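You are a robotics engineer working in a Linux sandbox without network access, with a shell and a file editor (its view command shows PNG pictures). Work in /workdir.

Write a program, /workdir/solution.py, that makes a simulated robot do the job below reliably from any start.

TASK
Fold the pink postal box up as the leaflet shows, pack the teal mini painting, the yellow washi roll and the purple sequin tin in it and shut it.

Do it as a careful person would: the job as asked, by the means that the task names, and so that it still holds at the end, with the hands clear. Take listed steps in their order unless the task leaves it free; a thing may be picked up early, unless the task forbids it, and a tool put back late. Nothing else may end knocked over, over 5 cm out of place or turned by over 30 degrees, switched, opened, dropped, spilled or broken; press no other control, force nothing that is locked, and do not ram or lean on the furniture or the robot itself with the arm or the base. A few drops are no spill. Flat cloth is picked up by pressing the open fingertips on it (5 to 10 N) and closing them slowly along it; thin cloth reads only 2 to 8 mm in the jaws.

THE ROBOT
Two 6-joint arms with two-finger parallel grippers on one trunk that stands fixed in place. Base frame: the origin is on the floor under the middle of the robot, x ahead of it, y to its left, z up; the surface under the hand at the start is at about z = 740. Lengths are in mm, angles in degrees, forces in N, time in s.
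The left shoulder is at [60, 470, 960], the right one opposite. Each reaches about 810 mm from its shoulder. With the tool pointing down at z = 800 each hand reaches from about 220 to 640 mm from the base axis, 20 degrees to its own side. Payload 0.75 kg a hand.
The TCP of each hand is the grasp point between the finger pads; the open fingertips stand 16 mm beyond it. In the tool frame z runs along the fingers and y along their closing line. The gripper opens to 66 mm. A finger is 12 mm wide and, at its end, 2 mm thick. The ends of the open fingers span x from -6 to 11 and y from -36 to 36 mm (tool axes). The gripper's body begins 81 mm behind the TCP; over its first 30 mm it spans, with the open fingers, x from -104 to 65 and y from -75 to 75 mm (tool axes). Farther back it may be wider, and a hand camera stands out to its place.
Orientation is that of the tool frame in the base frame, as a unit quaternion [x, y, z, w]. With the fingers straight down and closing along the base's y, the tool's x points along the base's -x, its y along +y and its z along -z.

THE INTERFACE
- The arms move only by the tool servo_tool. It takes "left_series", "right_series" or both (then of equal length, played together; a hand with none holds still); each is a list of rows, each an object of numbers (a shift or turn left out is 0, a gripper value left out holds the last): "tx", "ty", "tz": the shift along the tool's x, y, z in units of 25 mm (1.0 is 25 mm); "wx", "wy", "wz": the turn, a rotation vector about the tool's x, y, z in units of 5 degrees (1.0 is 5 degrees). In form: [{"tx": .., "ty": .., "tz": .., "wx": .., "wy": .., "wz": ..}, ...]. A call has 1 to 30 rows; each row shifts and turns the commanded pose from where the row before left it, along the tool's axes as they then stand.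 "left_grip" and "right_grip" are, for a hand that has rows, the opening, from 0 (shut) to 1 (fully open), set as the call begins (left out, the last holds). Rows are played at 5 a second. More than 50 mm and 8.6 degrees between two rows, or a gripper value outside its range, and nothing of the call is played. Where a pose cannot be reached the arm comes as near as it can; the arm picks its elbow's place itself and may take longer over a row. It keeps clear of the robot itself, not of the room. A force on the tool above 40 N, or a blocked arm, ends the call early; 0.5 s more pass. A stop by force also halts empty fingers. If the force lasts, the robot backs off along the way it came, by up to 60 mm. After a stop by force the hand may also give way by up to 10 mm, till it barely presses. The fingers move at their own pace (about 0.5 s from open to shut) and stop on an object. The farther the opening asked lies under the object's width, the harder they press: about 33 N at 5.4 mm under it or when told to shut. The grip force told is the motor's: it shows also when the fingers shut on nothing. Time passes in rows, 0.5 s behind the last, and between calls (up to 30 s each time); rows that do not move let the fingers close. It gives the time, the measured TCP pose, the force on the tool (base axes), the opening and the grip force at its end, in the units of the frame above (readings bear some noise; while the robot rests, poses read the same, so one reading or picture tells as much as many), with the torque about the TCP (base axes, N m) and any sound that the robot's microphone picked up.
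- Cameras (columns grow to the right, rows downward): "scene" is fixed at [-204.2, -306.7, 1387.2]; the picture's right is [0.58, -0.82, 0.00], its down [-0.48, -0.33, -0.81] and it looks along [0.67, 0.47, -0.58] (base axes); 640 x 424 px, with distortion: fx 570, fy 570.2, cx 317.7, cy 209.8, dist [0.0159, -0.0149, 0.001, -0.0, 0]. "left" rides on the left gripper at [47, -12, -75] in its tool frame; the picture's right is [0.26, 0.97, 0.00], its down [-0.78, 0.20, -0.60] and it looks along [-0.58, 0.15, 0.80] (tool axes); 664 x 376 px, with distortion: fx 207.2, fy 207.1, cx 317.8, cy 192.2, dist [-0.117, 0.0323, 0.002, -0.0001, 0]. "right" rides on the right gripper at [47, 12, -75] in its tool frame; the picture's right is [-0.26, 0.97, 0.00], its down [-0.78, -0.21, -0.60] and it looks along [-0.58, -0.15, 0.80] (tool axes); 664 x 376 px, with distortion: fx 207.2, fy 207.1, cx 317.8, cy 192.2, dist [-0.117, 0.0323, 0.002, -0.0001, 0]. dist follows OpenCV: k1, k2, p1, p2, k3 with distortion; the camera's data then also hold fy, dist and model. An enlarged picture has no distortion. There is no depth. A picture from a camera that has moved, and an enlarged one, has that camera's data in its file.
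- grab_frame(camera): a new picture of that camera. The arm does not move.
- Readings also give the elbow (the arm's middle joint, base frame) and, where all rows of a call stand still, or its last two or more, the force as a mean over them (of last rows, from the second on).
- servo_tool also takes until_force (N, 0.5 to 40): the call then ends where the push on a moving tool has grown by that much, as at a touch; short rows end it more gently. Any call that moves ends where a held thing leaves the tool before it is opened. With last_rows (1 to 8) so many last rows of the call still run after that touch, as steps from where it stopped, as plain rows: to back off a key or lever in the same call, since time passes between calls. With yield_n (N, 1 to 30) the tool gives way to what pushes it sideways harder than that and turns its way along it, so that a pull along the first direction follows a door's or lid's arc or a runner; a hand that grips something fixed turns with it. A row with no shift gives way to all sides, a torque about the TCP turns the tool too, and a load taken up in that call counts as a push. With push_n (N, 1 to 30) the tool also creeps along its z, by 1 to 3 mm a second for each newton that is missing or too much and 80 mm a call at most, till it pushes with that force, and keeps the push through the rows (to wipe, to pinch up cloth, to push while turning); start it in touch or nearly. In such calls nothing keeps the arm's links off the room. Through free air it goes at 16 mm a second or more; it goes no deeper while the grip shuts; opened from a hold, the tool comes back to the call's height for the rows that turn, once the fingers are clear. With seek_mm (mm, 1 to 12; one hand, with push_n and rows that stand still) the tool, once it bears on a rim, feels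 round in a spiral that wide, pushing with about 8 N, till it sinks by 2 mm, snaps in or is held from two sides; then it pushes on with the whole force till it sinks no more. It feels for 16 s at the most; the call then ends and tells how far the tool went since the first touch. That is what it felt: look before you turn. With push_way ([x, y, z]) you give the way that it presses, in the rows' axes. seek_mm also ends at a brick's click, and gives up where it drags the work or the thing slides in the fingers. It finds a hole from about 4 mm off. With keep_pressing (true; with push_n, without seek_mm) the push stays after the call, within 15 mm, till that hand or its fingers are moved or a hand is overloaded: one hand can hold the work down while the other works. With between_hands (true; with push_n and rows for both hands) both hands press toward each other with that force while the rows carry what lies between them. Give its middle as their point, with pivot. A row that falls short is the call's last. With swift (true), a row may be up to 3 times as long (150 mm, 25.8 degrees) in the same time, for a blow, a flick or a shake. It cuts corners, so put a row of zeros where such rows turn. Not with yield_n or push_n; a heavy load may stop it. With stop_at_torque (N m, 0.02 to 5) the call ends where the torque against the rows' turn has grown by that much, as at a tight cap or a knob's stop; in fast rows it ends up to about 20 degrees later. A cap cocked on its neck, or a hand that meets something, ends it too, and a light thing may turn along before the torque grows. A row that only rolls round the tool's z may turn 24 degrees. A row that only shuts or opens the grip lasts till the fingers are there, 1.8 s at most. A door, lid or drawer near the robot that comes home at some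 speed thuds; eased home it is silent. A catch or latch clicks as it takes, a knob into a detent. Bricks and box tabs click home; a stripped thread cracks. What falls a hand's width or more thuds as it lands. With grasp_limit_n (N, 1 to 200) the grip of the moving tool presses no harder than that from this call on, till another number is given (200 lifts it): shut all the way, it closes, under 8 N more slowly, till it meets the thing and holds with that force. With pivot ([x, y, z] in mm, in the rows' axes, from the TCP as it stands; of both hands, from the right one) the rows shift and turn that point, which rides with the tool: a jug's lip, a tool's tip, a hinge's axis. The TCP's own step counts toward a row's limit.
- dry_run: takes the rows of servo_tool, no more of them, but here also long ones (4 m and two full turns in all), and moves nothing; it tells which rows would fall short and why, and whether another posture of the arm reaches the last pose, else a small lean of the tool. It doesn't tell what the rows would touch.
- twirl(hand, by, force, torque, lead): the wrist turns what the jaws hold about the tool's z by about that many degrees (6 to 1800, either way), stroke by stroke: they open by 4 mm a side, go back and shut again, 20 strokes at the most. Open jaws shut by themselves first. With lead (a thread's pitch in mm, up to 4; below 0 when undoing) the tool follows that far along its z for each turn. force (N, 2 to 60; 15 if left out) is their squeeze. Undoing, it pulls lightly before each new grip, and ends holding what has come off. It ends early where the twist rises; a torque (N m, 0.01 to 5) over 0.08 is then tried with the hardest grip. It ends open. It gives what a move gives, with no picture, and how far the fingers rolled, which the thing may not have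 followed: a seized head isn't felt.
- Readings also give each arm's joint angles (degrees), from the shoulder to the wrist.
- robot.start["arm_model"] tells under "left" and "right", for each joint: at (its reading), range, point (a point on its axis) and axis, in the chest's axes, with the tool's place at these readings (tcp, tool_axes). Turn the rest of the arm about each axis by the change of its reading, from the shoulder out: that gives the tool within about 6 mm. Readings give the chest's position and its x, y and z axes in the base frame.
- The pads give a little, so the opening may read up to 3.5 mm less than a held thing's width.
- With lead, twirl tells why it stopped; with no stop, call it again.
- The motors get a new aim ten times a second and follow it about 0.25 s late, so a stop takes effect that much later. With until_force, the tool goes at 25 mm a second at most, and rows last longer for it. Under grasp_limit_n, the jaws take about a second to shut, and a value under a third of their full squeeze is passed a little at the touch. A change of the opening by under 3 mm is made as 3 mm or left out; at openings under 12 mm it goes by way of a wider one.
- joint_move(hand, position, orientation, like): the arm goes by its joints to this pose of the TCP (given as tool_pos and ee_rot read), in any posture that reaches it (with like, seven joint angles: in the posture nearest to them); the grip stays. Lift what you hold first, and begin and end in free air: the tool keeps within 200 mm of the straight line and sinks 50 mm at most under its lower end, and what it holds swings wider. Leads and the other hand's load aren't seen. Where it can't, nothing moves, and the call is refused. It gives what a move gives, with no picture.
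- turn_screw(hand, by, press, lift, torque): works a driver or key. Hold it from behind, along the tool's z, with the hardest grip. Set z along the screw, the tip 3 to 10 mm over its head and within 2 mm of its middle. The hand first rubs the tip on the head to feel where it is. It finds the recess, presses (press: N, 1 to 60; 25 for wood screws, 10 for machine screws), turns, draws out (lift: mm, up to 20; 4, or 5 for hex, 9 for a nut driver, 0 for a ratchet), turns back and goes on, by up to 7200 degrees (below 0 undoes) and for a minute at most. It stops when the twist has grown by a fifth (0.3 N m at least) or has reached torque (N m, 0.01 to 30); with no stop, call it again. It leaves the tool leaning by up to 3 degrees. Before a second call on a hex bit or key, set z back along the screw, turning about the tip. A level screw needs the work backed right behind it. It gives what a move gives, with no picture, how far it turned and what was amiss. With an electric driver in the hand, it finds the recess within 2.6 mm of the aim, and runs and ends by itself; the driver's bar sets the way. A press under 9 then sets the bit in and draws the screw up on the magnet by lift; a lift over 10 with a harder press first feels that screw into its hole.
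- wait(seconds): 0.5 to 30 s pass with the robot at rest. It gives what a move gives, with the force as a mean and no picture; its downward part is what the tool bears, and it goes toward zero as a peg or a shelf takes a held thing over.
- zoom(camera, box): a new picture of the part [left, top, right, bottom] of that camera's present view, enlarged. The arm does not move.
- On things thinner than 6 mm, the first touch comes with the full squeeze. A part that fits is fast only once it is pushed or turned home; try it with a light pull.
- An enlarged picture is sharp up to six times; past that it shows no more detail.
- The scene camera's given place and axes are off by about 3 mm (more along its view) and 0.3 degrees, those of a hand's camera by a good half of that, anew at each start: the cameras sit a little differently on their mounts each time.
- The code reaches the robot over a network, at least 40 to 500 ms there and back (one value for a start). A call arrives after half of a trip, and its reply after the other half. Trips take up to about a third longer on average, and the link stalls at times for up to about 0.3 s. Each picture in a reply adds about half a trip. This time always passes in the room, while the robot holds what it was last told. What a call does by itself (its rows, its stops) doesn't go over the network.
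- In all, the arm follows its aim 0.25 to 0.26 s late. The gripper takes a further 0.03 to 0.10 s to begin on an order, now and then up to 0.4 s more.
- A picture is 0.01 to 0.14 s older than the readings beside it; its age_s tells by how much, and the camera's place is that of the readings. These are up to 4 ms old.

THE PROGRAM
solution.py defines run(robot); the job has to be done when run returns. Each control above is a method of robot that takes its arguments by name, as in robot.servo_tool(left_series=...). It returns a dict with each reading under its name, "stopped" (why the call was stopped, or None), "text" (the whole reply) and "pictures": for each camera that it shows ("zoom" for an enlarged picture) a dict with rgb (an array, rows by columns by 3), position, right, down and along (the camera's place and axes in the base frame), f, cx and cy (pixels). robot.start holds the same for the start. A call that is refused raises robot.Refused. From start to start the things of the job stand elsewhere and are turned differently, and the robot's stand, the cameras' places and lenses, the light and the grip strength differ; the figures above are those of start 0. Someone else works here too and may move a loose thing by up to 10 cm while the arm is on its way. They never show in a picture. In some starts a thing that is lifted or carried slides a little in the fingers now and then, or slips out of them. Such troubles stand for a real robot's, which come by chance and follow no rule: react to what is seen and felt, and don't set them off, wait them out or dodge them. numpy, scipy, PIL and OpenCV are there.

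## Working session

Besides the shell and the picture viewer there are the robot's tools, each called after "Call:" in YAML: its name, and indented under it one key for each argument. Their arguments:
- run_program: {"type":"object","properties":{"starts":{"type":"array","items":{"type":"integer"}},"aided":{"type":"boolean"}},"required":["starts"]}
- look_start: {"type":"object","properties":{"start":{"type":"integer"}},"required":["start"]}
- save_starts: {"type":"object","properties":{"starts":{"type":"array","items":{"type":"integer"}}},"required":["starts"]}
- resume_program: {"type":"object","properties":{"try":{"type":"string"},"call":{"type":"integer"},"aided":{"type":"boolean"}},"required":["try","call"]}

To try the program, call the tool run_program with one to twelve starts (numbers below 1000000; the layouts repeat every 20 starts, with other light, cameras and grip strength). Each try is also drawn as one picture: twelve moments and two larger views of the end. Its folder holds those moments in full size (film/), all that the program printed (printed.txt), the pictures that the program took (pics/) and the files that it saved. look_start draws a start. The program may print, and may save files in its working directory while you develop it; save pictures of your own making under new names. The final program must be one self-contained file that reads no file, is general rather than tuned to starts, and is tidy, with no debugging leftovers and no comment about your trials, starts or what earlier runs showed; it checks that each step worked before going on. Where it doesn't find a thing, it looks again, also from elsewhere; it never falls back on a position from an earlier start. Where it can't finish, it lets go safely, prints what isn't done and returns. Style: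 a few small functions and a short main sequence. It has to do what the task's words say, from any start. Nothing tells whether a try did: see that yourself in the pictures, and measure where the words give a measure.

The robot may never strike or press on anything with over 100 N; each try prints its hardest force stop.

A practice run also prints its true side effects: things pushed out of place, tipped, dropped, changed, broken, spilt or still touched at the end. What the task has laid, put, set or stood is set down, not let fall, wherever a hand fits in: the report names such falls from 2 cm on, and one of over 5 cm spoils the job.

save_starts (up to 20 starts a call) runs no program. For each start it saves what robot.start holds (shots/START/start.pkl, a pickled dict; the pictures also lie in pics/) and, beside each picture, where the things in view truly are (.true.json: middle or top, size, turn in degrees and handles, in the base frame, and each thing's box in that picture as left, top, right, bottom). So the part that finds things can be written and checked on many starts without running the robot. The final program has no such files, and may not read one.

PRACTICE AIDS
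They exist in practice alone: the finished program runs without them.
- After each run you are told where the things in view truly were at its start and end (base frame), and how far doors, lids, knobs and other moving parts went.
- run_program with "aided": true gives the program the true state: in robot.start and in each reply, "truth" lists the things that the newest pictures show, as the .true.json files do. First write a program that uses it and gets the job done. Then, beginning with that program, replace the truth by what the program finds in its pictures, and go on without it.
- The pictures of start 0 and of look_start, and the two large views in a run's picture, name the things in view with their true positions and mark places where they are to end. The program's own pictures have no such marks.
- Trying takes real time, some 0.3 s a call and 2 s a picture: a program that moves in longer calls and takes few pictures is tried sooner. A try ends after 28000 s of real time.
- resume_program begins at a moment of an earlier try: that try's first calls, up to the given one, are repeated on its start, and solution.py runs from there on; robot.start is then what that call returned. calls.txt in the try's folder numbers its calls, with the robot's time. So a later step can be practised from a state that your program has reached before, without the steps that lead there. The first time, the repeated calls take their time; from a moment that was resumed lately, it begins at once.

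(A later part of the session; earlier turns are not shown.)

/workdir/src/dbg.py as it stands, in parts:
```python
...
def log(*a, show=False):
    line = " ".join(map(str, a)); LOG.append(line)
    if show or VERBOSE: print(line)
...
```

Call:
run_program:
  starts: [0,2,5,9,13,16,17,19]
  aided: true

```text
start 0: the program ran to its end; ended at 1023 s after 496 calls; force stops 0; side effects: none; picture: runs/079_start0/film.png
truly, at the start (base frame, mm): pink postal box middle [420.0, 243.0, 749.0], turned 0.0 degrees; teal mini painting middle [411.0, -80.0, 756.0], turned -3.0 degrees; pink postal box inside top [420.0, 245.0, 751.0], turned 0.0 degrees; yellow washi roll middle [310.0, -14.0, 756.0], turned -49.0 degrees; purple sequin tin middle [381.0, -186.0, 752.0], turned -7.0 degrees; pink postal box left side middle [313.0, 243.0, 749.0], turned to -0.0 degrees (shut 90.0, open 0.0); parcel project board middle [405.0, 250.0, 744.0], turned -90.0 degrees; pink postal box left back ear middle [314.0, 336.0, 749.0], turned to 0.0 degrees (shut 90.0, open 0.0); pink postal box back wall middle [420.0, 345.0, 749.0], turned to -0.0 degrees (shut 90.0, open 0.0); pink postal box left front ear middle [314.0, 151.0, 749.0], turned to -0.0 degrees (shut 90.0, open 0.0); pink postal box front wall middle [420.0, 141.0, 749.0], turned to -0.0 degrees (shut 90.0, open 0.0); pink postal box inner wall middle [420.0, 65.0, 749.0], turned to 0.0 degrees (shut 90.0, open 0.0); pink postal box right side middle [527.0, 243.0, 749.0], turned to -0.0 degrees (shut 90.0, open 0.0); pink postal box wall top middle [420.0, 103.0, 749.0], turned to 0.0 degrees (shut 90.0, open 0.0); pink postal box right back ear middle [526.0, 336.0, 749.0], turned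 to 0.0 degrees (shut 90.0, open 0.0); pink postal box right front ear middle [526.0, 151.0, 749.0], turned to -0.0 degrees (shut 90.0, open 0.0)
truly, at the end (base frame, mm): pink postal box middle [399.0, 224.0, 749.0], turned 0.0 degrees; teal mini painting middle [385.0, 3.0, 756.0], turned -33.0 degrees; pink postal box inside top [399.0, 226.0, 751.0], turned 0.0 degrees; yellow washi roll middle [310.0, -14.0, 756.0], turned -49.0 degrees; purple sequin tin middle [381.0, -188.0, 752.0], turned -8.0 degrees; pink postal box left side middle [327.0, 224.0, 785.0], turned to 90.2 degrees (shut 90.0, open 0.0); pink postal box wall top middle [399.0, 161.0, 820.0], turned to 78.9 degrees (shut 90.0, open 0.0); pink postal box left back ear middle [357.0, 286.0, 784.0], turned to 93.3 degrees (shut 90.0, open 0.0); pink postal box left front ear middle [357.0, 161.0, 784.0], turned to 89.6 degrees (shut 90.0, open 0.0); pink postal box inner wall middle [399.0, 165.0, 786.0], turned to 100.4 degrees (shut 90.0, open 0.0); pink postal box front wall middle [399.0, 158.0, 785.0], turned to 89.7 degrees (shut 90.0, open 0.0); pink postal box right back ear middle [441.0, 286.0, 785.0], turned to 93.3 degrees (shut 90.0, open 0.0); parcel project board middle [405.0, 249.0, 744.0], turned -90.0 degrees; pink postal box right side middle [471.0, 224.0, 785.0], turned to 88.9 degrees (shut 90.0, open 0.0); pink postal box back wall middle [399.0, 325.0, 760.0], turned to 17.0 degrees (shut 90.0, open 0.0); pink postal box left lid wing middle [332.0, 413.0, 812.0], turned to 91.4 degrees (shut 90.0, open 0.0)
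truly, parts that move: pink postal box left side turns from 90 (shut) to 0 (open) degrees: -0 at the start, -0 to 146.5 on the way, 90.2 at the end; pink postal box left back ear turns from 90 (shut) to 0 (open) degrees: 0 at the start, -23.3 to 156.9 on the way, 93.3 at the end; pink postal box back wall turns from 90 (shut) to 0 (open) degrees: -0 at the start, -6 to 36.6 on the way, 17 at the end; pink postal box left front ear turns from 90 (shut) to 0 (open) degrees: -0 at the start, -23.1 to 149.7 on the way, 89.6 at the end; pink postal box front wall turns from 90 (shut) to 0 (open) degrees: -0 at the start, -3 to 90.4 on the way, 89.7 at the end; pink postal box inner wall turns from 90 (shut) to 0 (open) degrees: 0 at the start, 0 to 105.3 on the way, 100.4 at the end; pink postal box right side turns from 90 (shut) to 0 (open) degrees: -0 at the start, -0 to 139.8 on the way, 88.9 at the end; pink postal box wall top turns from 90 (shut) to 0 (open) degrees: 0 at the start, -0.1 to 82.1 on the way, 78.9 at the end
FAILED [383] step 16 teal mini painting pack:1424 the teal mini painting is not in the box
FAILED [438] step 16 teal mini painting pack:1424 the teal mini painting is not in the box
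FAILED [493] step 16 teal mini painting pack:1424 the teal mini painting is not in the box
steps 0:0 1:41 2:90 3:107 4:119 5:129 6:140 7:150 8:162 9:189 10:202 11:245 12:267 13:285 14:304 15:324 16:335 END call 496 real 941 s

start 2: the program ran to its end; ended at 763 s after 354 calls; force stops 3, the hardest at 42 N; side effects: none; picture: runs/079_start2/film.png
truly, at the start (base frame, mm): pink postal box middle [464.0, 196.0, 749.0], turned 0.0 degrees; teal mini painting middle [567.0, -118.0, 756.0], turned -128.0 degrees; pink postal box inside top [464.0, 198.0, 751.0], turned 0.0 degrees; yellow washi roll middle [578.0, 19.0, 756.0], turned -15.0 degrees; purple sequin tin middle [459.0, -77.0, 756.0], turned -126.0 degrees; pink postal box left side middle [357.0, 196.0, 749.0], turned to -0.0 degrees (shut 90.0, open 0.0); pink postal box left back ear middle [357.0, 288.0, 749.0], turned to 0.0 degrees (shut 90.0, open 0.0); parcel project board middle [449.0, 203.0, 744.0], turned -90.0 degrees; pink postal box left front ear middle [358.0, 103.0, 749.0], turned to -0.0 degrees (shut 90.0, open 0.0); pink postal box back wall middle [463.0, 298.0, 749.0], turned to -0.0 degrees (shut 90.0, open 0.0); pink postal box front wall middle [464.0, 94.0, 749.0], turned to -0.0 degrees (shut 90.0, open 0.0); pink postal box inner wall middle [464.0, 18.0, 749.0], turned to 0.0 degrees (shut 90.0, open 0.0); pink postal box wall top middle [464.0, 56.0, 749.0], turned to 0.0 degrees (shut 90.0, open 0.0); pink postal box left lid wing middle [371.0, 397.0, 749.0], turned to 0.0 degrees (shut 90.0, open 0.0); pink postal box right side middle [570.0, 196.0, 749.0], turned to -0.0 degrees (shut 90.0, open 0.0); pink postal box lid middle [463.0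, 394.0, 749.0], turned to -0.0 degrees (shut 90.0, open 0.0)
truly, at the end (base frame, mm): pink postal box middle [394.0, 69.0, 749.0], turned 0.0 degrees; teal mini painting middle [567.0, -118.0, 756.0], turned -128.0 degrees; pink postal box inside top [394.0, 70.0, 751.0], turned 0.0 degrees; yellow washi roll middle [579.0, 19.0, 756.0], turned -16.0 degrees; purple sequin tin middle [459.0, -78.0, 756.0], turned -126.0 degrees; pink postal box lid middle [394.0, 267.0, 749.0], turned to 0.0 degrees (shut 90.0, open 0.0); pink postal box right back ear middle [439.0, 132.0, 787.0], turned to 90.2 degrees (shut 90.0, open 0.0); pink postal box left back ear middle [351.0, 132.0, 785.0], turned to 90.0 degrees (shut 90.0, open 0.0); pink postal box back wall middle [394.0, 170.0, 749.0], turned to -0.0 degrees (shut 90.0, open 0.0); parcel project board middle [449.0, 202.0, 744.0], turned -90.0 degrees; pink postal box right lid wing middle [486.0, 270.0, 750.0], turned to 0.7 degrees (shut 90.0, open 0.0); pink postal box left lid wing middle [302.0, 270.0, 750.0], turned to 0.4 degrees (shut 90.0, open 0.0); pink postal box lid flap middle [394.0, 358.0, 750.0], turned to 0.0 degrees (shut 90.0, open 0.0); pink postal box right side middle [468.0, 68.0, 785.0], turned to 84.5 degrees (shut 90.0, open 0.0); pink postal box left side middle [321.0, 69.0, 785.0], turned to 88.1 degrees (shut 90.0, open 0.0); pink postal box inner wall middle [393.0, -11.0, 822.0], turned to 68.4 degrees (shut 90.0, open 0.0)
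truly, parts that move: pink postal box left side turns from 90 (shut) to 0 (open) degrees: -0 at the start, -0 to 146.3 on the way, 88.1 at the end; pink postal box left back ear turns from 90 (shut) to 0 (open) degrees: 0 at the start, -22.8 to 159 on the way, 90 at the end; pink postal box left front ear turns from 90 (shut) to 0 (open) degrees: -0 at the start, -22.6 to 149.7 on the way, 85.5 at the end; pink postal box back wall turns from 90 (shut) to 0 (open) degrees: -0 at the start, -3.2 to 0.7 on the way, -0 at the end; pink postal box front wall turns from 90 (shut) to 0 (open) degrees: -0 at the start, -2.7 to 90.3 on the way, 49.6 at the end; pink postal box inner wall turns from 90 (shut) to 0 (open) degrees: 0 at the start, 0 to 114.7 on the way, 68.4 at the end; pink postal box wall top turns from 90 (shut) to 0 (open) degrees: 0 at the start, -0.1 to 73.7 on the way, 41.3 at the end; pink postal box left lid wing turns from 90 (shut) to 0 (open) degrees: 0 at the start, 0 to 0.4 on the way, 0.4 at the end
FAILED [252] step 10 roll_front:1143/check_fold:834 the front does not stay up
FAILED [302] step 10 roll_front:1143/check_fold:834 the front does not stay up
FAILED [351] step 10 roll_front:1143/check_fold:834 the front does not stay up
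steps 0:0 1:42 2:90 3:105 4:117 5:127 6:138 7:148 8:160 9:187 10:206 END call 354 real 733 s

start 5: the program ran to its end; ended at 771 s after 337 calls; force stops 3, the hardest at 40 N; side effects: none; picture: runs/079_start5/film.png
truly, at the start (base frame, mm): pink postal box middle [455.0, 266.0, 749.0], turned -1.0 degrees; teal mini painting middle [389.0, -133.0, 756.0], turned -173.0 degrees; pink postal box inside top [455.0, 268.0, 751.0], turned -1.0 degrees; yellow washi roll middle [382.0, 11.0, 756.0], turned 11.0 degrees; purple sequin tin middle [355.0, -57.0, 756.0], turned 83.0 degrees; pink postal box left side middle [348.0, 267.0, 749.0], turned to -0.0 degrees (shut 90.0, open 0.0); pink postal box left front ear middle [347.0, 174.0, 749.0], turned to -0.0 degrees (shut 90.0, open 0.0); parcel project board middle [440.0, 273.0, 744.0], turned -91.0 degrees; pink postal box left back ear middle [349.0, 360.0, 749.0], turned to 0.0 degrees (shut 90.0, open 0.0); pink postal box front wall middle [454.0, 164.0, 749.0], turned to -0.0 degrees (shut 90.0, open 0.0); pink postal box back wall middle [456.0, 368.0, 749.0], turned to -0.0 degrees (shut 90.0, open 0.0); pink postal box wall top middle [453.0, 126.0, 749.0], turned to 0.0 degrees (shut 90.0, open 0.0); pink postal box inner wall middle [453.0, 88.0, 749.0], turned to 0.0 degrees (shut 90.0, open 0.0); pink postal box right side middle [561.0, 265.0, 749.0], turned to -0.0 degrees (shut 90.0, open 0.0); pink postal box left lid wing middle [365.0, 468.0, 749.0], turned to 0.0 degrees (shut 90.0, open 0.0); pink postal box right front ear middle [560.0, 172.0, 749.0], turned to -0.0 degrees (shut 90.0, open 0.0)
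truly, at the end (base frame, mm): pink postal box middle [368.0, 125.0, 750.0], turned 0.0 degrees; teal mini painting middle [389.0, -133.0, 756.0], turned -173.0 degrees; pink postal box inside top [368.0, 126.0, 751.0], turned 0.0 degrees; yellow washi roll middle [382.0, 11.0, 756.0], turned 11.0 degrees; purple sequin tin middle [355.0, -58.0, 756.0], turned 83.0 degrees; pink postal box lid middle [369.0, 323.0, 749.0], turned to 0.1 degrees (shut 90.0, open 0.0); pink postal box right back ear middle [414.0, 187.0, 788.0], turned to 90.5 degrees (shut 90.0, open 0.0); pink postal box left back ear middle [325.0, 188.0, 786.0], turned to 89.8 degrees (shut 90.0, open 0.0); pink postal box back wall middle [368.0, 226.0, 750.0], turned to -0.2 degrees (shut 90.0, open 0.0); parcel project board middle [440.0, 272.0, 744.0], turned -91.0 degrees; pink postal box right lid wing middle [461.0, 325.0, 750.0], turned to 0.8 degrees (shut 90.0, open 0.0); pink postal box left lid wing middle [277.0, 327.0, 750.0], turned to 0.4 degrees (shut 90.0, open 0.0); pink postal box lid flap middle [370.0, 414.0, 750.0], turned to 0.1 degrees (shut 90.0, open 0.0); pink postal box right side middle [443.0, 124.0, 785.0], turned to 83.7 degrees (shut 90.0, open 0.0); pink postal box left side middle [295.0, 125.0, 785.0], turned to 87.4 degrees (shut 90.0, open 0.0); pink postal box inner wall middle [367.0, 44.0, 822.0], turned to 71.0 degrees (shut 90.0, open 0.0)
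truly, parts that move: pink postal box left side turns from 90 (shut) to 0 (open) degrees: -0 at the start, -0 to 145.2 on the way, 87.4 at the end; pink postal box left front ear turns from 90 (shut) to 0 (open) degrees: -0 at the start, -19.8 to 149.9 on the way, 84.9 at the end; pink postal box left back ear turns from 90 (shut) to 0 (open) degrees: 0 at the start, -20 to 159.3 on the way, 89.8 at the end; pink postal box front wall turns from 90 (shut) to 0 (open) degrees: -0 at the start, -1.9 to 90.4 on the way, 49 at the end; pink postal box back wall turns from 90 (shut) to 0 (open) degrees: -0 at the start, -3.4 to 1.1 on the way, -0.2 at the end; pink postal box wall top turns from 90 (shut) to 0 (open) degrees: 0 at the start, -0.1 to 68.7 on the way, 38.7 at the end; pink postal box inner wall turns from 90 (shut) to 0 (open) degrees: 0 at the start, 0 to 120 on the way, 71 at the end; pink postal box right side turns from 90 (shut) to 0 (open) degrees: -0 at the start, -0 to 139.2 on the way, 83.7 at the end
FAILED [239] step 10 roll_front:1143/check_fold:834 the front does not stay up
FAILED [287] step 10 roll_front:1143/check_fold:834 the front does not stay up
FAILED [334] step 10 roll_front:1143/check_fold:834 the front does not stay up
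steps 0:0 1:40 2:88 3:103 4:115 5:125 6:136 7:146 8:158 9:184 10:196 END call 337 real 728 s

start 9: the program ran to its end; ended at 774 s after 346 calls; force stops 3, the hardest at 43 N; side effects: none; picture: runs/079_start9/film.png
truly, at the start (base frame, mm): pink postal box middle [360.0, 220.0, 749.0], turned -1.0 degrees; teal mini painting middle [316.0, -201.0, 754.0], turned -110.0 degrees; pink postal box inside top [360.0, 222.0, 751.0], turned -1.0 degrees; yellow washi roll middle [352.0, -104.0, 756.0], turned 89.0 degrees; purple sequin tin middle [485.0, -137.0, 756.0], turned -167.0 degrees; pink postal box back wall middle [362.0, 322.0, 749.0], turned to -0.0 degrees (shut 90.0, open 0.0); pink postal box right side middle [466.0, 218.0, 749.0], turned to -0.0 degrees (shut 90.0, open 0.0); pink postal box right back ear middle [468.0, 311.0, 749.0], turned to 0.0 degrees (shut 90.0, open 0.0); parcel project board middle [345.0, 227.0, 744.0], turned -91.0 degrees; pink postal box right front ear middle [464.0, 125.0, 749.0], turned to -0.0 degrees (shut 90.0, open 0.0); pink postal box front wall middle [358.0, 118.0, 749.0], turned to -0.0 degrees (shut 90.0, open 0.0); pink postal box left side middle [253.0, 222.0, 749.0], turned to -0.0 degrees (shut 90.0, open 0.0); pink postal box left back ear middle [255.0, 315.0, 749.0], turned to 0.0 degrees (shut 90.0, open 0.0); pink postal box lid middle [364.0, 418.0, 749.0], turned to 0.0 degrees (shut 90.0, open 0.0); pink postal box right lid wing middle [456.0, 419.0, 749.0], turned to 0.0 degrees (shut 90.0, open 0.0); pink postal box wall top middle [357.0, 80.0, 749.0], turned to 0.0 degrees (shut 90.0, open 0.0)
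truly, at the end (base frame, mm): pink postal box middle [399.0, 63.0, 750.0], turned 0.0 degrees; teal mini painting middle [316.0, -204.0, 754.0], turned -107.0 degrees; pink postal box inside top [399.0, 65.0, 751.0], turned 0.0 degrees; yellow washi roll middle [352.0, -104.0, 756.0], turned 89.0 degrees; purple sequin tin middle [486.0, -137.0, 756.0], turned -167.0 degrees; pink postal box lid middle [398.0, 262.0, 749.0], turned to 0.0 degrees (shut 90.0, open 0.0); pink postal box left back ear middle [356.0, 126.0, 786.0], turned to 89.9 degrees (shut 90.0, open 0.0); pink postal box right back ear middle [444.0, 127.0, 787.0], turned to 90.5 degrees (shut 90.0, open 0.0); parcel project board middle [345.0, 227.0, 744.0], turned -91.0 degrees; pink postal box back wall middle [399.0, 165.0, 750.0], turned to -0.0 degrees (shut 90.0, open 0.0); pink postal box left lid wing middle [306.0, 264.0, 750.0], turned to 0.2 degrees (shut 90.0, open 0.0); pink postal box right lid wing middle [490.0, 266.0, 750.0], turned to 0.8 degrees (shut 90.0, open 0.0); pink postal box lid flap middle [397.0, 353.0, 750.0], turned to 0.2 degrees (shut 90.0, open 0.0); pink postal box left side middle [327.0, 63.0, 785.0], turned to 87.7 degrees (shut 90.0, open 0.0); pink postal box right side middle [474.0, 64.0, 785.0], turned to 85.8 degrees (shut 90.0, open 0.0); pink postal box inner wall middle [400.0, -18.0, 823.0], turned to 71.3 degrees (shut 90.0, open 0.0)
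truly, parts that move: pink postal box back wall turns from 90 (shut) to 0 (open) degrees: -0 at the start, -1.9 to 0.8 on the way, -0 at the end; pink postal box right side turns from 90 (shut) to 0 (open) degrees: -0 at the start, -0 to 142.4 on the way, 85.8 at the end; pink postal box right back ear turns from 90 (shut) to 0 (open) degrees: 0 at the start, -12.5 to 160.6 on the way, 90.5 at the end; pink postal box right front ear turns from 90 (shut) to 0 (open) degrees: -0 at the start, -12.3 to 149.7 on the way, 83.9 at the end; pink postal box front wall turns from 90 (shut) to 0 (open) degrees: -0 at the start, -2.2 to 90.4 on the way, 49.1 at the end; pink postal box left side turns from 90 (shut) to 0 (open) degrees: -0 at the start, -0 to 145.7 on the way, 87.7 at the end; pink postal box left back ear turns from 90 (shut) to 0 (open) degrees: 0 at the start, -21.3 to 157.9 on the way, 89.9 at the end; pink postal box lid turns from 90 (shut) to 0 (open) degrees: 0 at the start, -0.1 to 1.2 on the way, 0 at the end
FAILED [243] step 10 roll_front:1143/check_fold:834 the front does not stay up
FAILED [293] step 10 roll_front:1143/check_fold:834 the front does not stay up
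FAILED [343] step 10 roll_front:1143/check_fold:834 the front does not stay up
steps 0:0 1:41 2:89 3:104 4:116 5:126 6:137 7:147 8:159 9:186 10:199 END call 346 real 744 s

start 13: the program ran to its end; ended at 759 s after 299 calls; force stops 0; side effects: order box front is still touched; order box inner is still touched; picture: runs/079_start13/film.png
truly, at the start (base frame, mm): pink postal box middle [404.0, 235.0, 749.0], turned 1.0 degrees; teal mini painting middle [315.0, -33.0, 756.0], turned -24.0 degrees; pink postal box inside top [404.0, 236.0, 751.0], turned 1.0 degrees; yellow washi roll middle [510.0, 60.0, 756.0], turned 2.0 degrees; purple sequin tin middle [458.0, -110.0, 756.0], turned 47.0 degrees; pink postal box right back ear middle [510.0, 328.0, 749.0], turned to 0.0 degrees (shut 90.0, open 0.0); pink postal box right lid wing middle [494.0, 437.0, 749.0], turned to 0.0 degrees (shut 90.0, open 0.0); pink postal box back wall middle [403.0, 336.0, 749.0], turned to -0.0 degrees (shut 90.0, open 0.0); pink postal box lid middle [402.0, 433.0, 749.0], turned to -0.0 degrees (shut 90.0, open 0.0); pink postal box right side middle [511.0, 236.0, 749.0], turned to -0.0 degrees (shut 90.0, open 0.0); pink postal box lid flap middle [401.0, 524.0, 749.0], turned to -0.0 degrees (shut 90.0, open 0.0); parcel project board middle [389.0, 241.0, 744.0], turned -89.0 degrees; pink postal box left lid wing middle [310.0, 435.0, 749.0], turned to 0.0 degrees (shut 90.0, open 0.0); pink postal box left back ear middle [297.0, 326.0, 749.0], turned to 0.0 degrees (shut 90.0, open 0.0); pink postal box left side middle [297.0, 233.0, 749.0], turned to -0.0 degrees (shut 90.0, open 0.0); pink postal box right front ear middle [512.0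, 143.0, 749.0], turned to -0.0 degrees (shut 90.0, open 0.0)
truly, at the end (base frame, mm): pink postal box middle [351.0, 127.0, 750.0], turned 0.0 degrees; teal mini painting middle [315.0, -33.0, 756.0], turned -24.0 degrees; pink postal box inside top [351.0, 129.0, 751.0], turned 0.0 degrees; yellow washi roll middle [521.0, 61.0, 756.0], turned 3.0 degrees; purple sequin tin middle [458.0, -110.0, 756.0], turned 47.0 degrees; pink postal box inner wall middle [351.0, 67.0, 786.0], turned to 97.7 degrees (shut 90.0, open 0.0); pink postal box front wall middle [351.0, 60.0, 785.0], turned to 89.7 degrees (shut 90.0, open 0.0); pink postal box wall top middle [351.0, 63.0, 820.0], turned to 82.6 degrees (shut 90.0, open 0.0); pink postal box left front ear middle [309.0, 63.0, 784.0], turned to 89.6 degrees (shut 90.0, open 0.0); pink postal box left side middle [279.0, 127.0, 785.0], turned to 90.5 degrees (shut 90.0, open 0.0); pink postal box right side middle [423.0, 127.0, 785.0], turned to 89.3 degrees (shut 90.0, open 0.0); pink postal box left lid wing middle [259.0, 305.0, 826.0], turned to 0.5 degrees (shut 90.0, open 0.0); pink postal box left back ear middle [309.0, 190.0, 785.0], turned to 90.8 degrees (shut 90.0, open 0.0); pink postal box right back ear middle [393.0, 190.0, 785.0], turned to 90.5 degrees (shut 90.0, open 0.0); pink postal box lid flap middle [350.0, 379.0, 875.0], turned to 0.1 degrees (shut 90.0, open 0.0); pink postal box back wall middle [351.0, 223.0, 770.0], turned to 33.9 degrees (shut 90.0, open 0.0)
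truly, parts that move: pink postal box right back ear turns from 90 (shut) to 0 (open) degrees: 0 at the start, -9.3 to 160.1 on the way, 90.5 at the end; pink postal box right lid wing turns from 90 (shut) to 0 (open) degrees: 0 at the start, 0 to 0.3 on the way, 0.3 at the end; pink postal box back wall turns from 90 (shut) to 0 (open) degrees: -0 at the start, -3.1 to 36.2 on the way, 33.9 at the end; pink postal box lid turns from 90 (shut) to 0 (open) degrees: -0 at the start, -0.3 to 7.7 on the way, -0.2 at the end; pink postal box right side turns from 90 (shut) to 0 (open) degrees: -0 at the start, -0 to 140.9 on the way, 89.3 at the end; pink postal box lid flap turns from 90 (shut) to 0 (open) degrees: -0 at the start, -0 to 0.2 on the way, 0.1 at the end; pink postal box left lid wing turns from 90 (shut) to 0 (open) degrees: 0 at the start, 0 to 2 on the way, 0.5 at the end; pink postal box left back ear turns from 90 (shut) to 0 (open) degrees: 0 at the start, -21.9 to 157.6 on the way, 90.8 at the end
FAILED [263] step 12 near fold_wing:1212/take:839/travel:364 a pose was out of reach
FAILED [279] step 12 near fold_wing:1209/look_over:689/travel:360/swing:315/call:1511/call:68/_answer:54 it found no way there; nothing moved
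FAILED [296] step 12 near fold_wing:1212/take:839/travel:364 a pose was out of reach
steps 0:0 1:40 2:88 3:103 4:115 5:125 6:136 7:146 8:158 9:185 10:198 11:236 12:258 END call 299 real 715 s

start 16: the program ran to its end; ended at 4 s after 3 calls; force stops 0; side effects: none; picture: runs/079_start16/film.png
truly, at the start (base frame, mm): pink postal box middle [406.0, 261.0, 749.0], turned 0.0 degrees; teal mini painting middle [527.0, -29.0, 756.0], turned -43.0 degrees; pink postal box inside top [406.0, 262.0, 751.0], turned 0.0 degrees; yellow washi roll middle [310.0, 74.0, 756.0], turned -155.0 degrees; purple sequin tin middle [384.0, -133.0, 756.0], turned 171.0 degrees; parcel project board middle [391.0, 268.0, 744.0], turned -90.0 degrees; pink postal box left side middle [299.0, 262.0, 749.0], turned to -0.0 degrees (shut 90.0, open 0.0); pink postal box back wall middle [407.0, 363.0, 749.0], turned to -0.0 degrees (shut 90.0, open 0.0); pink postal box left back ear middle [300.0, 354.0, 749.0], turned to 0.0 degrees (shut 90.0, open 0.0); pink postal box front wall middle [405.0, 159.0, 749.0], turned to -0.0 degrees (shut 90.0, open 0.0); pink postal box right side middle [513.0, 260.0, 749.0], turned to -0.0 degrees (shut 90.0, open 0.0); pink postal box left front ear middle [299.0, 169.0, 749.0], turned to -0.0 degrees (shut 90.0, open 0.0); pink postal box right back ear middle [513.0, 353.0, 749.0], turned to 0.0 degrees (shut 90.0, open 0.0); pink postal box wall top middle [405.0, 121.0, 749.0], turned to 0.0 degrees (shut 90.0, open 0.0); pink postal box right front ear middle [512.0, 167.0, 749.0], turned to -0.0 degrees (shut 90.0, open 0.0); pink postal box lid middle [407.0, 459.0, 749.0], turned to -0.0 degrees (shut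 90.0, open 0.0)
truly, at the end (base frame, mm): pink postal box middle [406.0, 261.0, 749.0], turned 0.0 degrees; teal mini painting middle [527.0, -29.0, 756.0], turned -43.0 degrees; pink postal box inside top [406.0, 262.0, 751.0], turned 0.0 degrees; yellow washi roll middle [310.0, 74.0, 756.0], turned -155.0 degrees; purple sequin tin middle [384.0, -133.0, 756.0], turned 171.0 degrees; pink postal box left lid wing middle [315.0, 463.0, 749.0], turned to 0.0 degrees (shut 90.0, open 0.0); pink postal box left back ear middle [300.0, 354.0, 749.0], turned to 0.0 degrees (shut 90.0, open 0.0); pink postal box lid middle [407.0, 459.0, 749.0], turned to -0.0 degrees (shut 90.0, open 0.0); pink postal box lid flap middle [408.0, 550.0, 749.0], turned to -0.0 degrees (shut 90.0, open 0.0); pink postal box back wall middle [407.0, 363.0, 749.0], turned to -0.0 degrees (shut 90.0, open 0.0); pink postal box right lid wing middle [499.0, 462.0, 749.0], turned to 0.0 degrees (shut 90.0, open 0.0); pink postal box left side middle [299.0, 262.0, 749.0], turned to -0.0 degrees (shut 90.0, open 0.0); parcel project board middle [391.0, 268.0, 744.0], turned -90.0 degrees; pink postal box right back ear middle [513.0, 353.0, 749.0], turned to 0.0 degrees (shut 90.0, open 0.0)
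truly, parts that move: pink postal box left side turns from 90 (shut) to 0 (open) degrees: -0 at the start, -0 to -0 on the way, -0 at the end; pink postal box back wall turns from 90 (shut) to 0 (open) degrees: -0 at the start, -0 to -0 on the way, -0 at the end; pink postal box left back ear turns from 90 (shut) to 0 (open) degrees: 0 at the start, 0 to 0 on the way, 0 at the end; pink postal box front wall turns from 90 (shut) to 0 (open) degrees: -0 at the start, -0 to -0 on the way, -0 at the end; pink postal box right side turns from 90 (shut) to 0 (open) degrees: -0 at the start, -0 to -0 on the way, -0 at the end; pink postal box left front ear turns from 90 (shut) to 0 (open) degrees: -0 at the start, -0 to -0 on the way, -0 at the end; pink postal box right back ear turns from 90 (shut) to 0 (open) degrees: 0 at the start, 0 to 0 on the way, 0 at the end; pink postal box wall top turns from 90 (shut) to 0 (open) degrees: 0 at the start, 0 to 0 on the way, 0 at the end
FAILED [3] step 0 get_bearings:759/find_box:730/blank_in:709/fit_rim:639 the box was not found in the pictures

Traceback (most recent call last):
  File "solution.py", line 1598, in run
    log("FAILED [%d] step" % rig.robot.n, k, *details, "/".join("%s:%d" % (x.name, x.lineno) for x in f), str(e)[:110], show=True); snap(rig, step.__name__); snap(rig, "", "left"); snap(rig, "", "righ  File "solution.py", line 1581, in snap
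AttributeError: 'NoneType' object has no attribute 'at'

steps 0:0 END call 3 real 4 s

start 17: the program ran to its end; ended at 1301 s after 497 calls; force stops 3, the hardest at 48 N; side effects: order box roll is still touched; order box flap is still touched; picture: runs/079_start17/film.png
truly, at the start (base frame, mm): pink postal box middle [350.0, 184.0, 749.0], turned 0.0 degrees; teal mini painting middle [435.0, -219.0, 756.0], turned -100.0 degrees; pink postal box inside top [350.0, 185.0, 751.0], turned 0.0 degrees; yellow washi roll middle [511.0, -120.0, 753.0], turned -16.0 degrees; purple sequin tin middle [309.0, -106.0, 756.0], turned -25.0 degrees; parcel project board middle [335.0, 190.0, 744.0], turned -90.0 degrees; pink postal box front wall middle [349.0, 82.0, 749.0], turned to -0.0 degrees (shut 90.0, open 0.0); pink postal box left side middle [243.0, 185.0, 749.0], turned to -0.0 degrees (shut 90.0, open 0.0); pink postal box left front ear middle [243.0, 92.0, 749.0], turned to -0.0 degrees (shut 90.0, open 0.0); pink postal box wall top middle [349.0, 43.0, 749.0], turned to 0.0 degrees (shut 90.0, open 0.0); pink postal box back wall middle [351.0, 285.0, 749.0], turned to -0.0 degrees (shut 90.0, open 0.0); pink postal box right side middle [457.0, 183.0, 749.0], turned to -0.0 degrees (shut 90.0, open 0.0); pink postal box left back ear middle [244.0, 277.0, 749.0], turned to 0.0 degrees (shut 90.0, open 0.0); pink postal box right front ear middle [456.0, 90.0, 749.0], turned to -0.0 degrees (shut 90.0, open 0.0); pink postal box inner wall middle [348.0, 6.0, 749.0], turned to 0.0 degrees (shut 90.0, open 0.0); pink postal box right back ear middle [457.0, 276.0, 749.0], turned to 0.0 degrees (shut 90.0, open 0.0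)
truly, at the end (base frame, mm): pink postal box middle [364.0, 169.0, 749.0], turned -3.0 degrees; pink postal box wall top middle [361.0, 106.0, 819.0], turned to 94.1 degrees (shut 90.0, open 0.0); pink postal box lid middle [370.0, 285.0, 862.0], turned to -41.3 degrees (shut 90.0, open 0.0); pink postal box front wall middle [360.0, 103.0, 785.0], turned to 89.6 degrees (shut 90.0, open 0.0); pink postal box back wall middle [367.0, 239.0, 785.0], turned to 85.7 degrees (shut 90.0, open 0.0); pink postal box right lid wing middle [435.0, 267.0, 882.0], turned to 91.8 degrees (shut 90.0, open 0.0); pink postal box left lid wing middle [303.0, 274.0, 882.0], turned to 91.6 degrees (shut 90.0, open 0.0); pink postal box right back ear middle [409.0, 227.0, 784.0], turned to 96.0 degrees (shut 90.0, open 0.0); pink postal box lid flap middle [371.0, 314.0, 931.0], turned to 75.6 degrees (shut 90.0, open 0.0); pink postal box left side middle [292.0, 173.0, 785.0], turned to 90.0 degrees (shut 90.0, open 0.0); pink postal box right side middle [435.0, 166.0, 785.0], turned to 90.1 degrees (shut 90.0, open 0.0); parcel project board middle [335.0, 190.0, 744.0], turned -90.0 degrees; parcel leaflet middle [657.0, 141.0, 873.0], turned -84.0 degrees
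truly, parts that move: pink postal box front wall turns from 90 (shut) to 0 (open) degrees: -0 at the start, -1.8 to 90.4 on the way, 89.6 at the end; pink postal box left side turns from 90 (shut) to 0 (open) degrees: -0 at the start, -0 to 146.5 on the way, 90 at the end; pink postal box left front ear turns from 90 (shut) to 0 (open) degrees: -0 at the start, -23.2 to 149.2 on the way, 89.6 at the end; pink postal box wall top turns from 90 (shut) to 0 (open) degrees: 0 at the start, -0.1 to 97.8 on the way, 94.1 at the end; pink postal box back wall turns from 90 (shut) to 0 (open) degrees: -0 at the start, -2.6 to 90.4 on the way, 85.7 at the end; pink postal box right side turns from 90 (shut) to 0 (open) degrees: -0 at the start, -0 to 143 on the way, 90.1 at the end; pink postal box left back ear turns from 90 (shut) to 0 (open) degrees: 0 at the start, -23.4 to 157.7 on the way, 94.5 at the end; pink postal box right front ear turns from 90 (shut) to 0 (open) degrees: -0 at the start, -13.5 to 150.2 on the way, 89.6 at the end
FAILED [444] step 19 shut_lid:1275/raise_lid:1263/push_lid:1249 stopped in row 23 (left hand): the force on the tool passed its limit at 46 N (the readings are from after the
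FAILED [469] step 19 shut_lid:1275/raise_lid:1263/push_lid:1249 stopped in row 28 (left hand): the force on the tool passed its limit at 48 N (the readings are from after the
FAILED [494] step 19 shut_lid:1275/raise_lid:1263/push_lid:1249 stopped in row 27 (left hand): the force on the tool passed its limit at 47 N (the readings are from after the
steps 0:0 1:43 2:91 3:106 4:118 5:128 6:139 7:149 8:161 9:188 10:201 11:239 12:261 13:279 14:298 15:318 16:329 17:364 18:400 19:433 END call 497 real 1167 s

start 19: the program ran to its end; ended at 1168 s after 520 calls; force stops 3, the hardest at 50 N; side effects: order box roll is still touched; order box lid is still touched; picture: runs/079_start19/film.png
truly, at the start (base frame, mm): pink postal box middle [370.0, 293.0, 749.0], turned 0.0 degrees; teal mini painting middle [474.0, -48.0, 756.0], turned -106.0 degrees; pink postal box inside top [370.0, 295.0, 751.0], turned 0.0 degrees; yellow washi roll middle [512.0, 37.0, 756.0], turned 109.0 degrees; purple sequin tin middle [481.0, 103.0, 756.0], turned -151.0 degrees; parcel project board middle [355.0, 300.0, 744.0], turned -90.0 degrees; pink postal box right side middle [477.0, 293.0, 749.0], turned to -0.0 degrees (shut 90.0, open 0.0); pink postal box inner wall middle [370.0, 115.0, 749.0], turned to 0.0 degrees (shut 90.0, open 0.0); pink postal box front wall middle [370.0, 191.0, 749.0], turned to -0.0 degrees (shut 90.0, open 0.0); pink postal box back wall middle [370.0, 395.0, 749.0], turned to -0.0 degrees (shut 90.0, open 0.0); pink postal box right front ear middle [476.0, 201.0, 749.0], turned to -0.0 degrees (shut 90.0, open 0.0); pink postal box right back ear middle [476.0, 386.0, 749.0], turned to 0.0 degrees (shut 90.0,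 open 0.0); pink postal box left side middle [263.0, 293.0, 749.0], turned to -0.0 degrees (shut 90.0, open 0.0); pink postal box wall top middle [370.0, 153.0, 749.0], turned to 0.0 degrees (shut 90.0, open 0.0); pink postal box left front ear middle [264.0, 201.0, 749.0], turned to -0.0 degrees (shut 90.0, open 0.0); pink postal box left back ear middle [264.0, 386.0, 749.0], turned to 0.0 degrees (shut 90.0, open 0.0)
truly, at the end (base frame, mm): pink postal box middle [371.0, 224.0, 749.0], turned 0.0 degrees; teal mini painting middle [350.0, 200.0, 759.0], turned -89.0 degrees; pink postal box inside top [371.0, 226.0, 751.0], turned 0.0 degrees; yellow washi roll middle [360.0, 251.0, 759.0], turned 75.0 degrees; purple sequin tin middle [404.0, 225.0, 759.0], turned -16.0 degrees; pink postal box wall top middle [371.0, 162.0, 820.0], turned to 78.4 degrees (shut 90.0, open 0.0); pink postal box lid middle [372.0, 367.0, 857.0], turned to 2.0 degrees (shut 90.0, open 0.0); pink postal box front wall middle [371.0, 158.0, 785.0], turned to 90.3 degrees (shut 90.0, open 0.0); pink postal box inner wall middle [371.0, 165.0, 786.0], turned to 100.9 degrees (shut 90.0, open 0.0); pink postal box left front ear middle [329.0, 161.0, 784.0], turned to 90.0 degrees (shut 90.0, open 0.0); pink postal box right lid wing middle [439.0, 348.0, 873.0], turned to 89.8 degrees (shut 90.0, open 0.0); pink postal box back wall middle [372.0, 312.0, 778.0], turned to 53.7 degrees (shut 90.0, open 0.0); pink postal box left lid wing middle [306.0, 349.0, 873.0], turned to 91.9 degrees (shut 90.0, open 0.0); pink postal box lid flap middle [372.0, 383.0, 931.0], turned to 72.0 degrees (shut 90.0, open 0.0); pink postal box right back ear middle [415.0, 284.0, 785.0], turned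 to 95.3 degrees (shut 90.0, open 0.0); pink postal box left back ear middle [330.0, 285.0, 784.0], turned to 95.4 degrees (shut 90.0, open 0.0)
truly, parts that move: pink postal box right side turns from 90 (shut) to 0 (open) degrees: -0 at the start, -0 to 141.8 on the way, 88.8 at the end; pink postal box inner wall turns from 90 (shut) to 0 (open) degrees: 0 at the start, -0.1 to 107.2 on the way, 100.9 at the end; pink postal box front wall turns from 90 (shut) to 0 (open) degrees: -0 at the start, -1.7 to 90.4 on the way, 90.3 at the end; pink postal box back wall turns from 90 (shut) to 0 (open) degrees: -0 at the start, -3.7 to 60.7 on the way, 53.7 at the end; pink postal box right front ear turns from 90 (shut) to 0 (open) degrees: -0 at the start, -10.9 to 150.1 on the way, 90 at the end; pink postal box right back ear turns from 90 (shut) to 0 (open) degrees: 0 at the start, -11.1 to 159.5 on the way, 95.3 at the end; pink postal box left side turns from 90 (shut) to 0 (open) degrees: -0 at the start, -0 to 146.6 on the way, 90.2 at the end; pink postal box wall top turns from 90 (shut) to 0 (open) degrees: 0 at the start, -0.1 to 80.2 on the way, 78.4 at the end
FAILED [378] step 17 yellow washi roll pack:1421/carry:1360/travel:364 stopped in row 8 (left hand): the held thing left the tool; the commanded pose is now the measured one
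FAILED [467] step 19 shut_lid:1275/raise_lid:1263/push_lid:1249 stopped in row 23 (left hand): the force on the tool passed its limit at 44 N (the readings are from after the
FAILED [492] step 19 shut_lid:1275/raise_lid:1263/push_lid:1249 stopped in row 22 (left hand): the force on the tool passed its limit at 48 N (the readings are from after the
FAILED [517] step 19 shut_lid:1275/raise_lid:1263/push_lid:1249 stopped in row 23 (left hand): the force on the tool passed its limit at 50 N (the readings are from after the
steps 0:0 1:39 2:87 3:102 4:114 5:124 6:135 7:145 8:157 9:184 10:197 11:240 12:262 13:280 14:299 15:319 16:330 17:366 18:422 19:456 END call 520 real 1076 s
```

```bash
cd /workdir/runs; cat > /workdir/src/lg <<'EOF'
#!/bin/bash
# lg run step [maxlines] : log of a step up to its first failure
awk -v s="^STEP $2 " '$0~s{p=1;print;next} /^STEP/{if(p)exit} p{print} /^FAILED/{if(p&&!ENVIRON["ALL"])exit}' /workdir/runs/$1/log.txt | grep -vE "look_over:|let_go:|spot_things:" | sed -E 's/stopped in row ([0-9]+) \([a-z]+ hand\): the (held|force).*/STOP \1 \2/; s/ \| *$//' | { [ -n "$NOITEM" ] && sed -E 's/ (painting|roll|tin)=[^ ]*//g' || cat; } | cut -c1-190 | head -${3:-60}
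EOF
chmod +x /workdir/src/lg; NOITEM=1 ../src/lg 079_start19 19; NOITEM=1 ../src/lg 079_start17 19; sed -n 467p 079_start19/calls.txt | cut -c1-600; ../src/lg 079_start9 10
```

```text
STEP 19 shut_lid call 456 clock 1011.7
[460]   LOOK [368.3 223.3  -0.5] err [-0.4 -0.2 -0.1] B=17(-0) L=-1(-0) fl=71(+0) eff=83(-7)
[461] shut_lid:1272 R w60.5 f-8,-10,4
[462] shut_lid:1272 R w60.5 f-8,-12,6
[463] shut_lid:1272 R w60.5 f-2,-5,14
[464] tuck_ears:1180 L w49.9 f2,1,5
[465] tuck_ears:1181 L w49.9 f-0,-0,-10
[466] raise_lid:1262 L w0.0 f-7,-6,12
[467] push_lid:1249 L w0.0 f-5,-2,3 e8,59,15 | B=56 L=1 fl=73 STOP 23 force
FAILED [467] step 19 shut_lid:1275/raise_lid:1263/push_lid:1249 STOP 23 force
STEP 19 shut_lid call 433 clock 1124.0
[437]   LOOK [358.6 223.5  -1.1] err [-0.   1.4 -0.4] B=15(-2) L=1(+2) fl=67(-3) ebn=90(+5) eff=85(-5)
[438] shut_lid:1272 R w59.9 f-9,-10,3
[439] shut_lid:1272 R w59.9 f-8,-14,5 e-3,-1,4
[440] shut_lid:1272 R w59.9 f4,6,12 | T=83
[441] tuck_ears:1180 L w50.0 f3,1,6
[442] tuck_ears:1181 L w50.0 f-0,-2,-9 | ebn=94 ebf=94
[443] raise_lid:1262 L w0.0 f-5,-4,6 | I=95
[444] push_lid:1249 L w0.0 f-1,-2,2 e8,54,15 | box=360,220,749,-1,0 T=90 I=90 B=55 fl=74 STOP 23 force
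FAILED [444] step 19 shut_lid:1275/raise_lid:1263/push_lid:1249 STOP 23 force
467 1049.0 s servo_tool
STEP 10 roll_front call 199 clock 497.7
[204]   LOOK [395.8  64.9  -0. ] err [-0.2  0.3 -0. ] F=44(-0) T=1(-0) I=2(+0)
[205] take_far_side:990 L w32.0 f-13,6,2
[206] take_far_side:990 L w32.0 f2,-2,5
[207] take_far_side:990 L w32.0 f-14,8,2
[208] take_far_side:990 L w2.0 f-12,8,5 | box=396,62,749,0,0
[209] roll_front:1131 L w2.0 f12,-6,13 | Sf=89
[210] curl_front:1089 R w66.0 f3,-0,5
[211] curl_front:1090 R w66.0 f-9,-6,5
[212] curl_front:1092 R w66.0 f4,2,8 e3,0,6 | efn=94 eff=90 F=88 T=68 I=24
[213] curl_front:1094 R w55.3 f-6,-10,7 | F=90 T=64 I=52
[214] curl_front:1094 R w44.2 f-8,-12,4 e3,1,5 | I=69
[215] curl_front:1094 R w33.8 f-7,-12,3 | Sn=87 efn=90 I=87
[216] curl_front:1094 R w20.6 f-3,-5,1 e0,1,3 | T=66 I=100 STOP 3 held
[217] curl_front:1094 L w2.0 f13,-8,13 R w20.6 f-8,-14,5
[218] curl_front:1094 R w20.4 f-6,-15,3 | I=105
[219] latch_front:1114 R w32.6 f2,5,6
[220] latch_front:1115 R w8.2 f7,15,-14 e-2,1,-9 | I=115
[221] latch_front:1119 R w8.7 f-3,-4,18
[222] latch_front:1121 R w24.0 f-2,1,-7 e-2,1,-5 | Sn=91 T=62 I=112
[223] latch_front:1122 R w23.6 f9,17,-4 e-2,-0,-4 | box=394,62,749,0,0 Sn=88 efn=86 eff=86 F=51 T=36 I=67
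[224] press_front:1100 R w0.0 f1,4,8 | T=40 I=76
[225] press_front:1104 R w0.0 f1,0,18 e0,3,4 | efn=89
[226] press_front:1104 R w0.0 f6,8,22 e0,2,3
[227] press_front:1104 R w0.0 f2,-3,26 e0,2,3
[228] press_front:1104 R w0.0 f7,9,30
[229] press_front:1104 R w0.2 f0,3,3 | I=78 STOP 3 force
[230] press_front:1105 R w0.0 f-0,-2,-7 e-1,-0,-5 | efn=85 F=49 T=36 I=67
[231] release_far_side:994 L w2.0 f-15,7,2 | box=396,62,750,0,0
[232] release_far_side:995 L w20.0 f-15,9,3 | Sf=86 eff=84
[233] release_far_side:996 L w20.0 f15,-8,-5 e-2,3,-8
[234] roll_front:1139 R w0.0 f0,-1,-7 e-1,1,-5
[235] roll_front:1139
[236] roll_front:1139 R w0.0 f2,2,-7
[243]   LOOK [398.   65.    0.2] err [0.1 0.3 0. ] F=47(-2) T=79(+43) I=99(+32) eff=90(+6)
FAILED [243] step 10 roll_front:1143/check_fold:834 the front does not stay up
```

View /workdir/runs/079_start19/film.png

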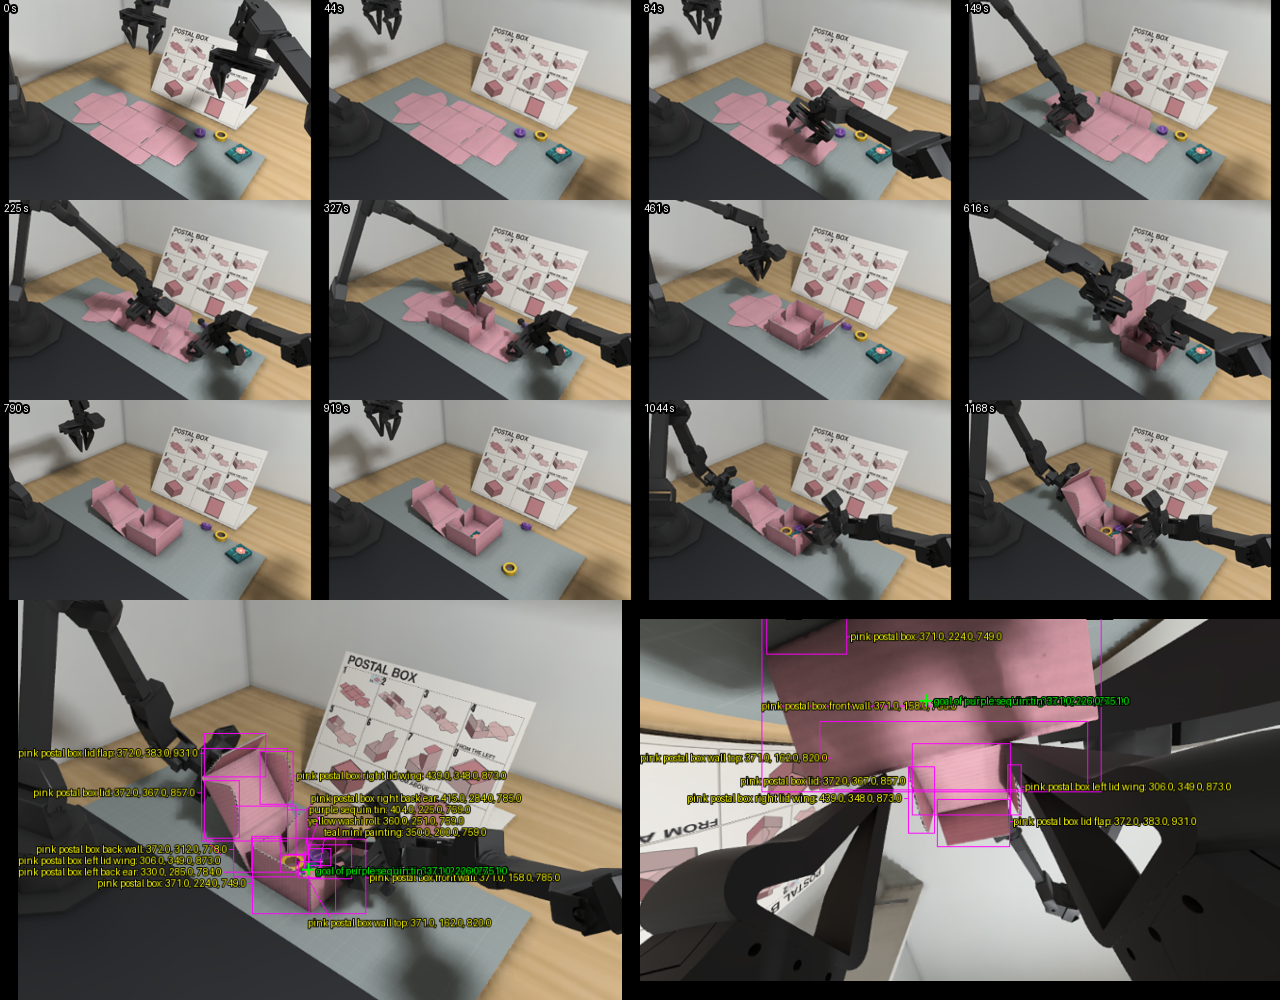

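```bash
cd /workdir/runs; ../src/lg 079_start0 16 22; ../src/lg 079_start19 17 | tail -8; ALL=1 ../src/lg 079_start19 17 100 | grep -E "roll=" | tail -9;  ../src/lg 079_start13 12 | tail -5; for s in 0 13 17 19; do ../src/lg 079_start$s 10 | grep -E "curl_front:1092|latch_front:11(15|19)|click"; done
```

```text
STEP 16 pack teal mini painting call 335 clock 766.4
[339]   LOOK [400.7 219.8   0.1] err [ 0.5 -0.2  0.3] B=16(-1) eff=83(-6)
[341] measure_thing:1321 R w65.9 f2,2,4
[342]   THING teal mini painting [411.7 -84.  753.1  -2.8] err [ 0.1 -0.1 -2.9] 0
[343] aim_at:1346 R w65.9 f3,4,5
[344]   THING teal mini painting [411.9 -84.3 753.7 177.5] err [ 0.3 -0.4 -2.3] 1
[345] carry:1357 R w65.9 f3,3,4
[346] carry:1358 R w49.3 f1,2,5
[347] carry:1360 R w49.3 f-11,-15,2 | painting=385,3,791,-33,0
[348]   THING teal mini painting [385.2  -1.3 790.1 147. ] err [-0.6 -0.5 -0.9] 0
[349] carry:1363 R w49.3 f-14,-19,4 | painting=386,5,772,-33,0
[350] carry:1365 R w49.3 f-7,-11,8 | painting=384,4,756,-32,0
[351] carry:1366 R w56.3 f-5,-6,-0
[352] carry:1367 R w56.3 f1,2,-7
[353] pack:1422 R w56.3 f2,2,-7 e-0,1,5
[355] measure_thing:1321 R w65.9 f2,4,5
[356]   THING teal mini painting [384.5  -0.2 753.1 147.4] err [-0.3 -0.4 -2.9] -1
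[357] aim_at:1346 R w65.9 f-0,-2,3
[358]   THING teal mini painting [384.5  -0.4 754.8 147.7] err [-0.3 -0.6 -1.2] 0
[359] carry:1357 R w65.9 f3,5,4
[360] carry:1358 R w49.3 f-2,-3,6
[361] carry:1360 R w49.3 f-11,-15,-1 e2,-3,-6 | painting=387,2,785,-32,0
[372] measure_thing:1321 L w66.0 f2,-1,5 e0,-3,-5
[373]   THING yellow washi roll [510.3  39.8 756.   89.8] err [0.3 1.8 0. ] -19
[374] aim_at:1346 L w66.0 f2,-2,5
[375]   THING yellow washi roll [510.8  39.1 754.5  45.4] err [ 0.8  1.2 -1.5] -64
[376] carry:1357 L w66.0 f-15,14,4
[377] carry:1358 L w40.6 f-6,6,3 e3,-2,4 | roll=514,38,756,107,1
[378] carry:1360 L w10.8 f-3,3,-1 e111,-0,-8 | roll=480,42,756,106,0 STOP 8 held
FAILED [378] step 17 yellow washi roll pack:1421/carry:1360/travel:364 STOP 8 held
[378] carry:1360 L w10.8 f-3,3,-1 e111,-0,-8 | roll=480,42,756,106,0 STOP 8 held
[400] carry:1358 L w41.5 f-5,4,6 | roll=481,42,756,106,2
[401] carry:1360 L w41.5 f10,-14,-5 e-0,2,-4 | roll=320,41,786,106,1
[403] carry:1363 L w41.5 f2,-2,4 | roll=319,40,771,106,1
[404] carry:1365 L w41.5 f2,-1,5 | roll=318,39,756,106,1
[414] carry:1358 L w40.0 f0,-1,4 | roll=320,40,756,106,0
[415] carry:1360 L w40.0 f12,-9,-4 | roll=360,249,842,75,1
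[417] carry:1363 L w40.0 f2,-1,5 | roll=361,251,770,74,1
[418] carry:1365 L w40.0 f2,-2,11 | roll=360,250,759,75,0
STEP 12 fold_wing near call 258 clock 685.0
[262]   LOOK [346.1 125.3   0.3] err [0.3 0.4 0.1] B=38(+2) L=-1(-1) wn=1(+0)
[263] fold_wing:1212 L w65.9 f-2,2,9 e-0,1,15
FAILED [263] step 12 near fold_wing:1212/take:839/travel:364 a pose was out of reach
[215] curl_front:1092 R w65.9 f5,1,7 e6,-1,9 | efn=97 eff=92 F=90 T=69 I=16
[226] latch_front:1115 R w8.3 f1,2,-9 e0,-1,-5 | box=415,73,751,-1,1 T=75 I=105
[227] latch_front:1119 R w9.0 f-4,-8,20 | box=415,73,749,-1,0
[231] press_front:1104 R w0.0 f6,8,22 e-0,-0,3 | T=80 I=100 heard: click, click
[211] curl_front:1092 R w65.9 f2,0,7 e2,-0,6 | efn=96 eff=90 F=90 T=75 I=14
[220] latch_front:1115 R w8.2 f-3,-10,-4 | box=350,129,749,0,0 T=70 I=110
[221] latch_front:1119 R w9.4 f-2,-10,16 | T=81 I=99 heard: click, click
[214] curl_front:1092 R w65.9 f5,2,7 e4,1,5 | efn=94 eff=90 F=88 T=79 I=13
[223] latch_front:1115 R w8.1 f4,7,-3 | box=401,66,749,2,0 T=70 I=110
[224] latch_front:1119 R w9.2 f2,6,15 | T=81 I=100 heard: click, click
[210] curl_front:1092 R w66.0 f0,-2,6 e2,0,5 | efn=97 eff=90 F=90 T=72 I=18
[219] latch_front:1115 R w8.1 f-1,-1,-11 e-2,-1,-9 | box=396,88,751,0,1 I=107
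[220] latch_front:1119 R w8.7 f2,6,19 | box=396,87,749,0,0
[226] press_front:1104 R w0.0 f9,17,33 | T=80 I=99 heard: click, click
```

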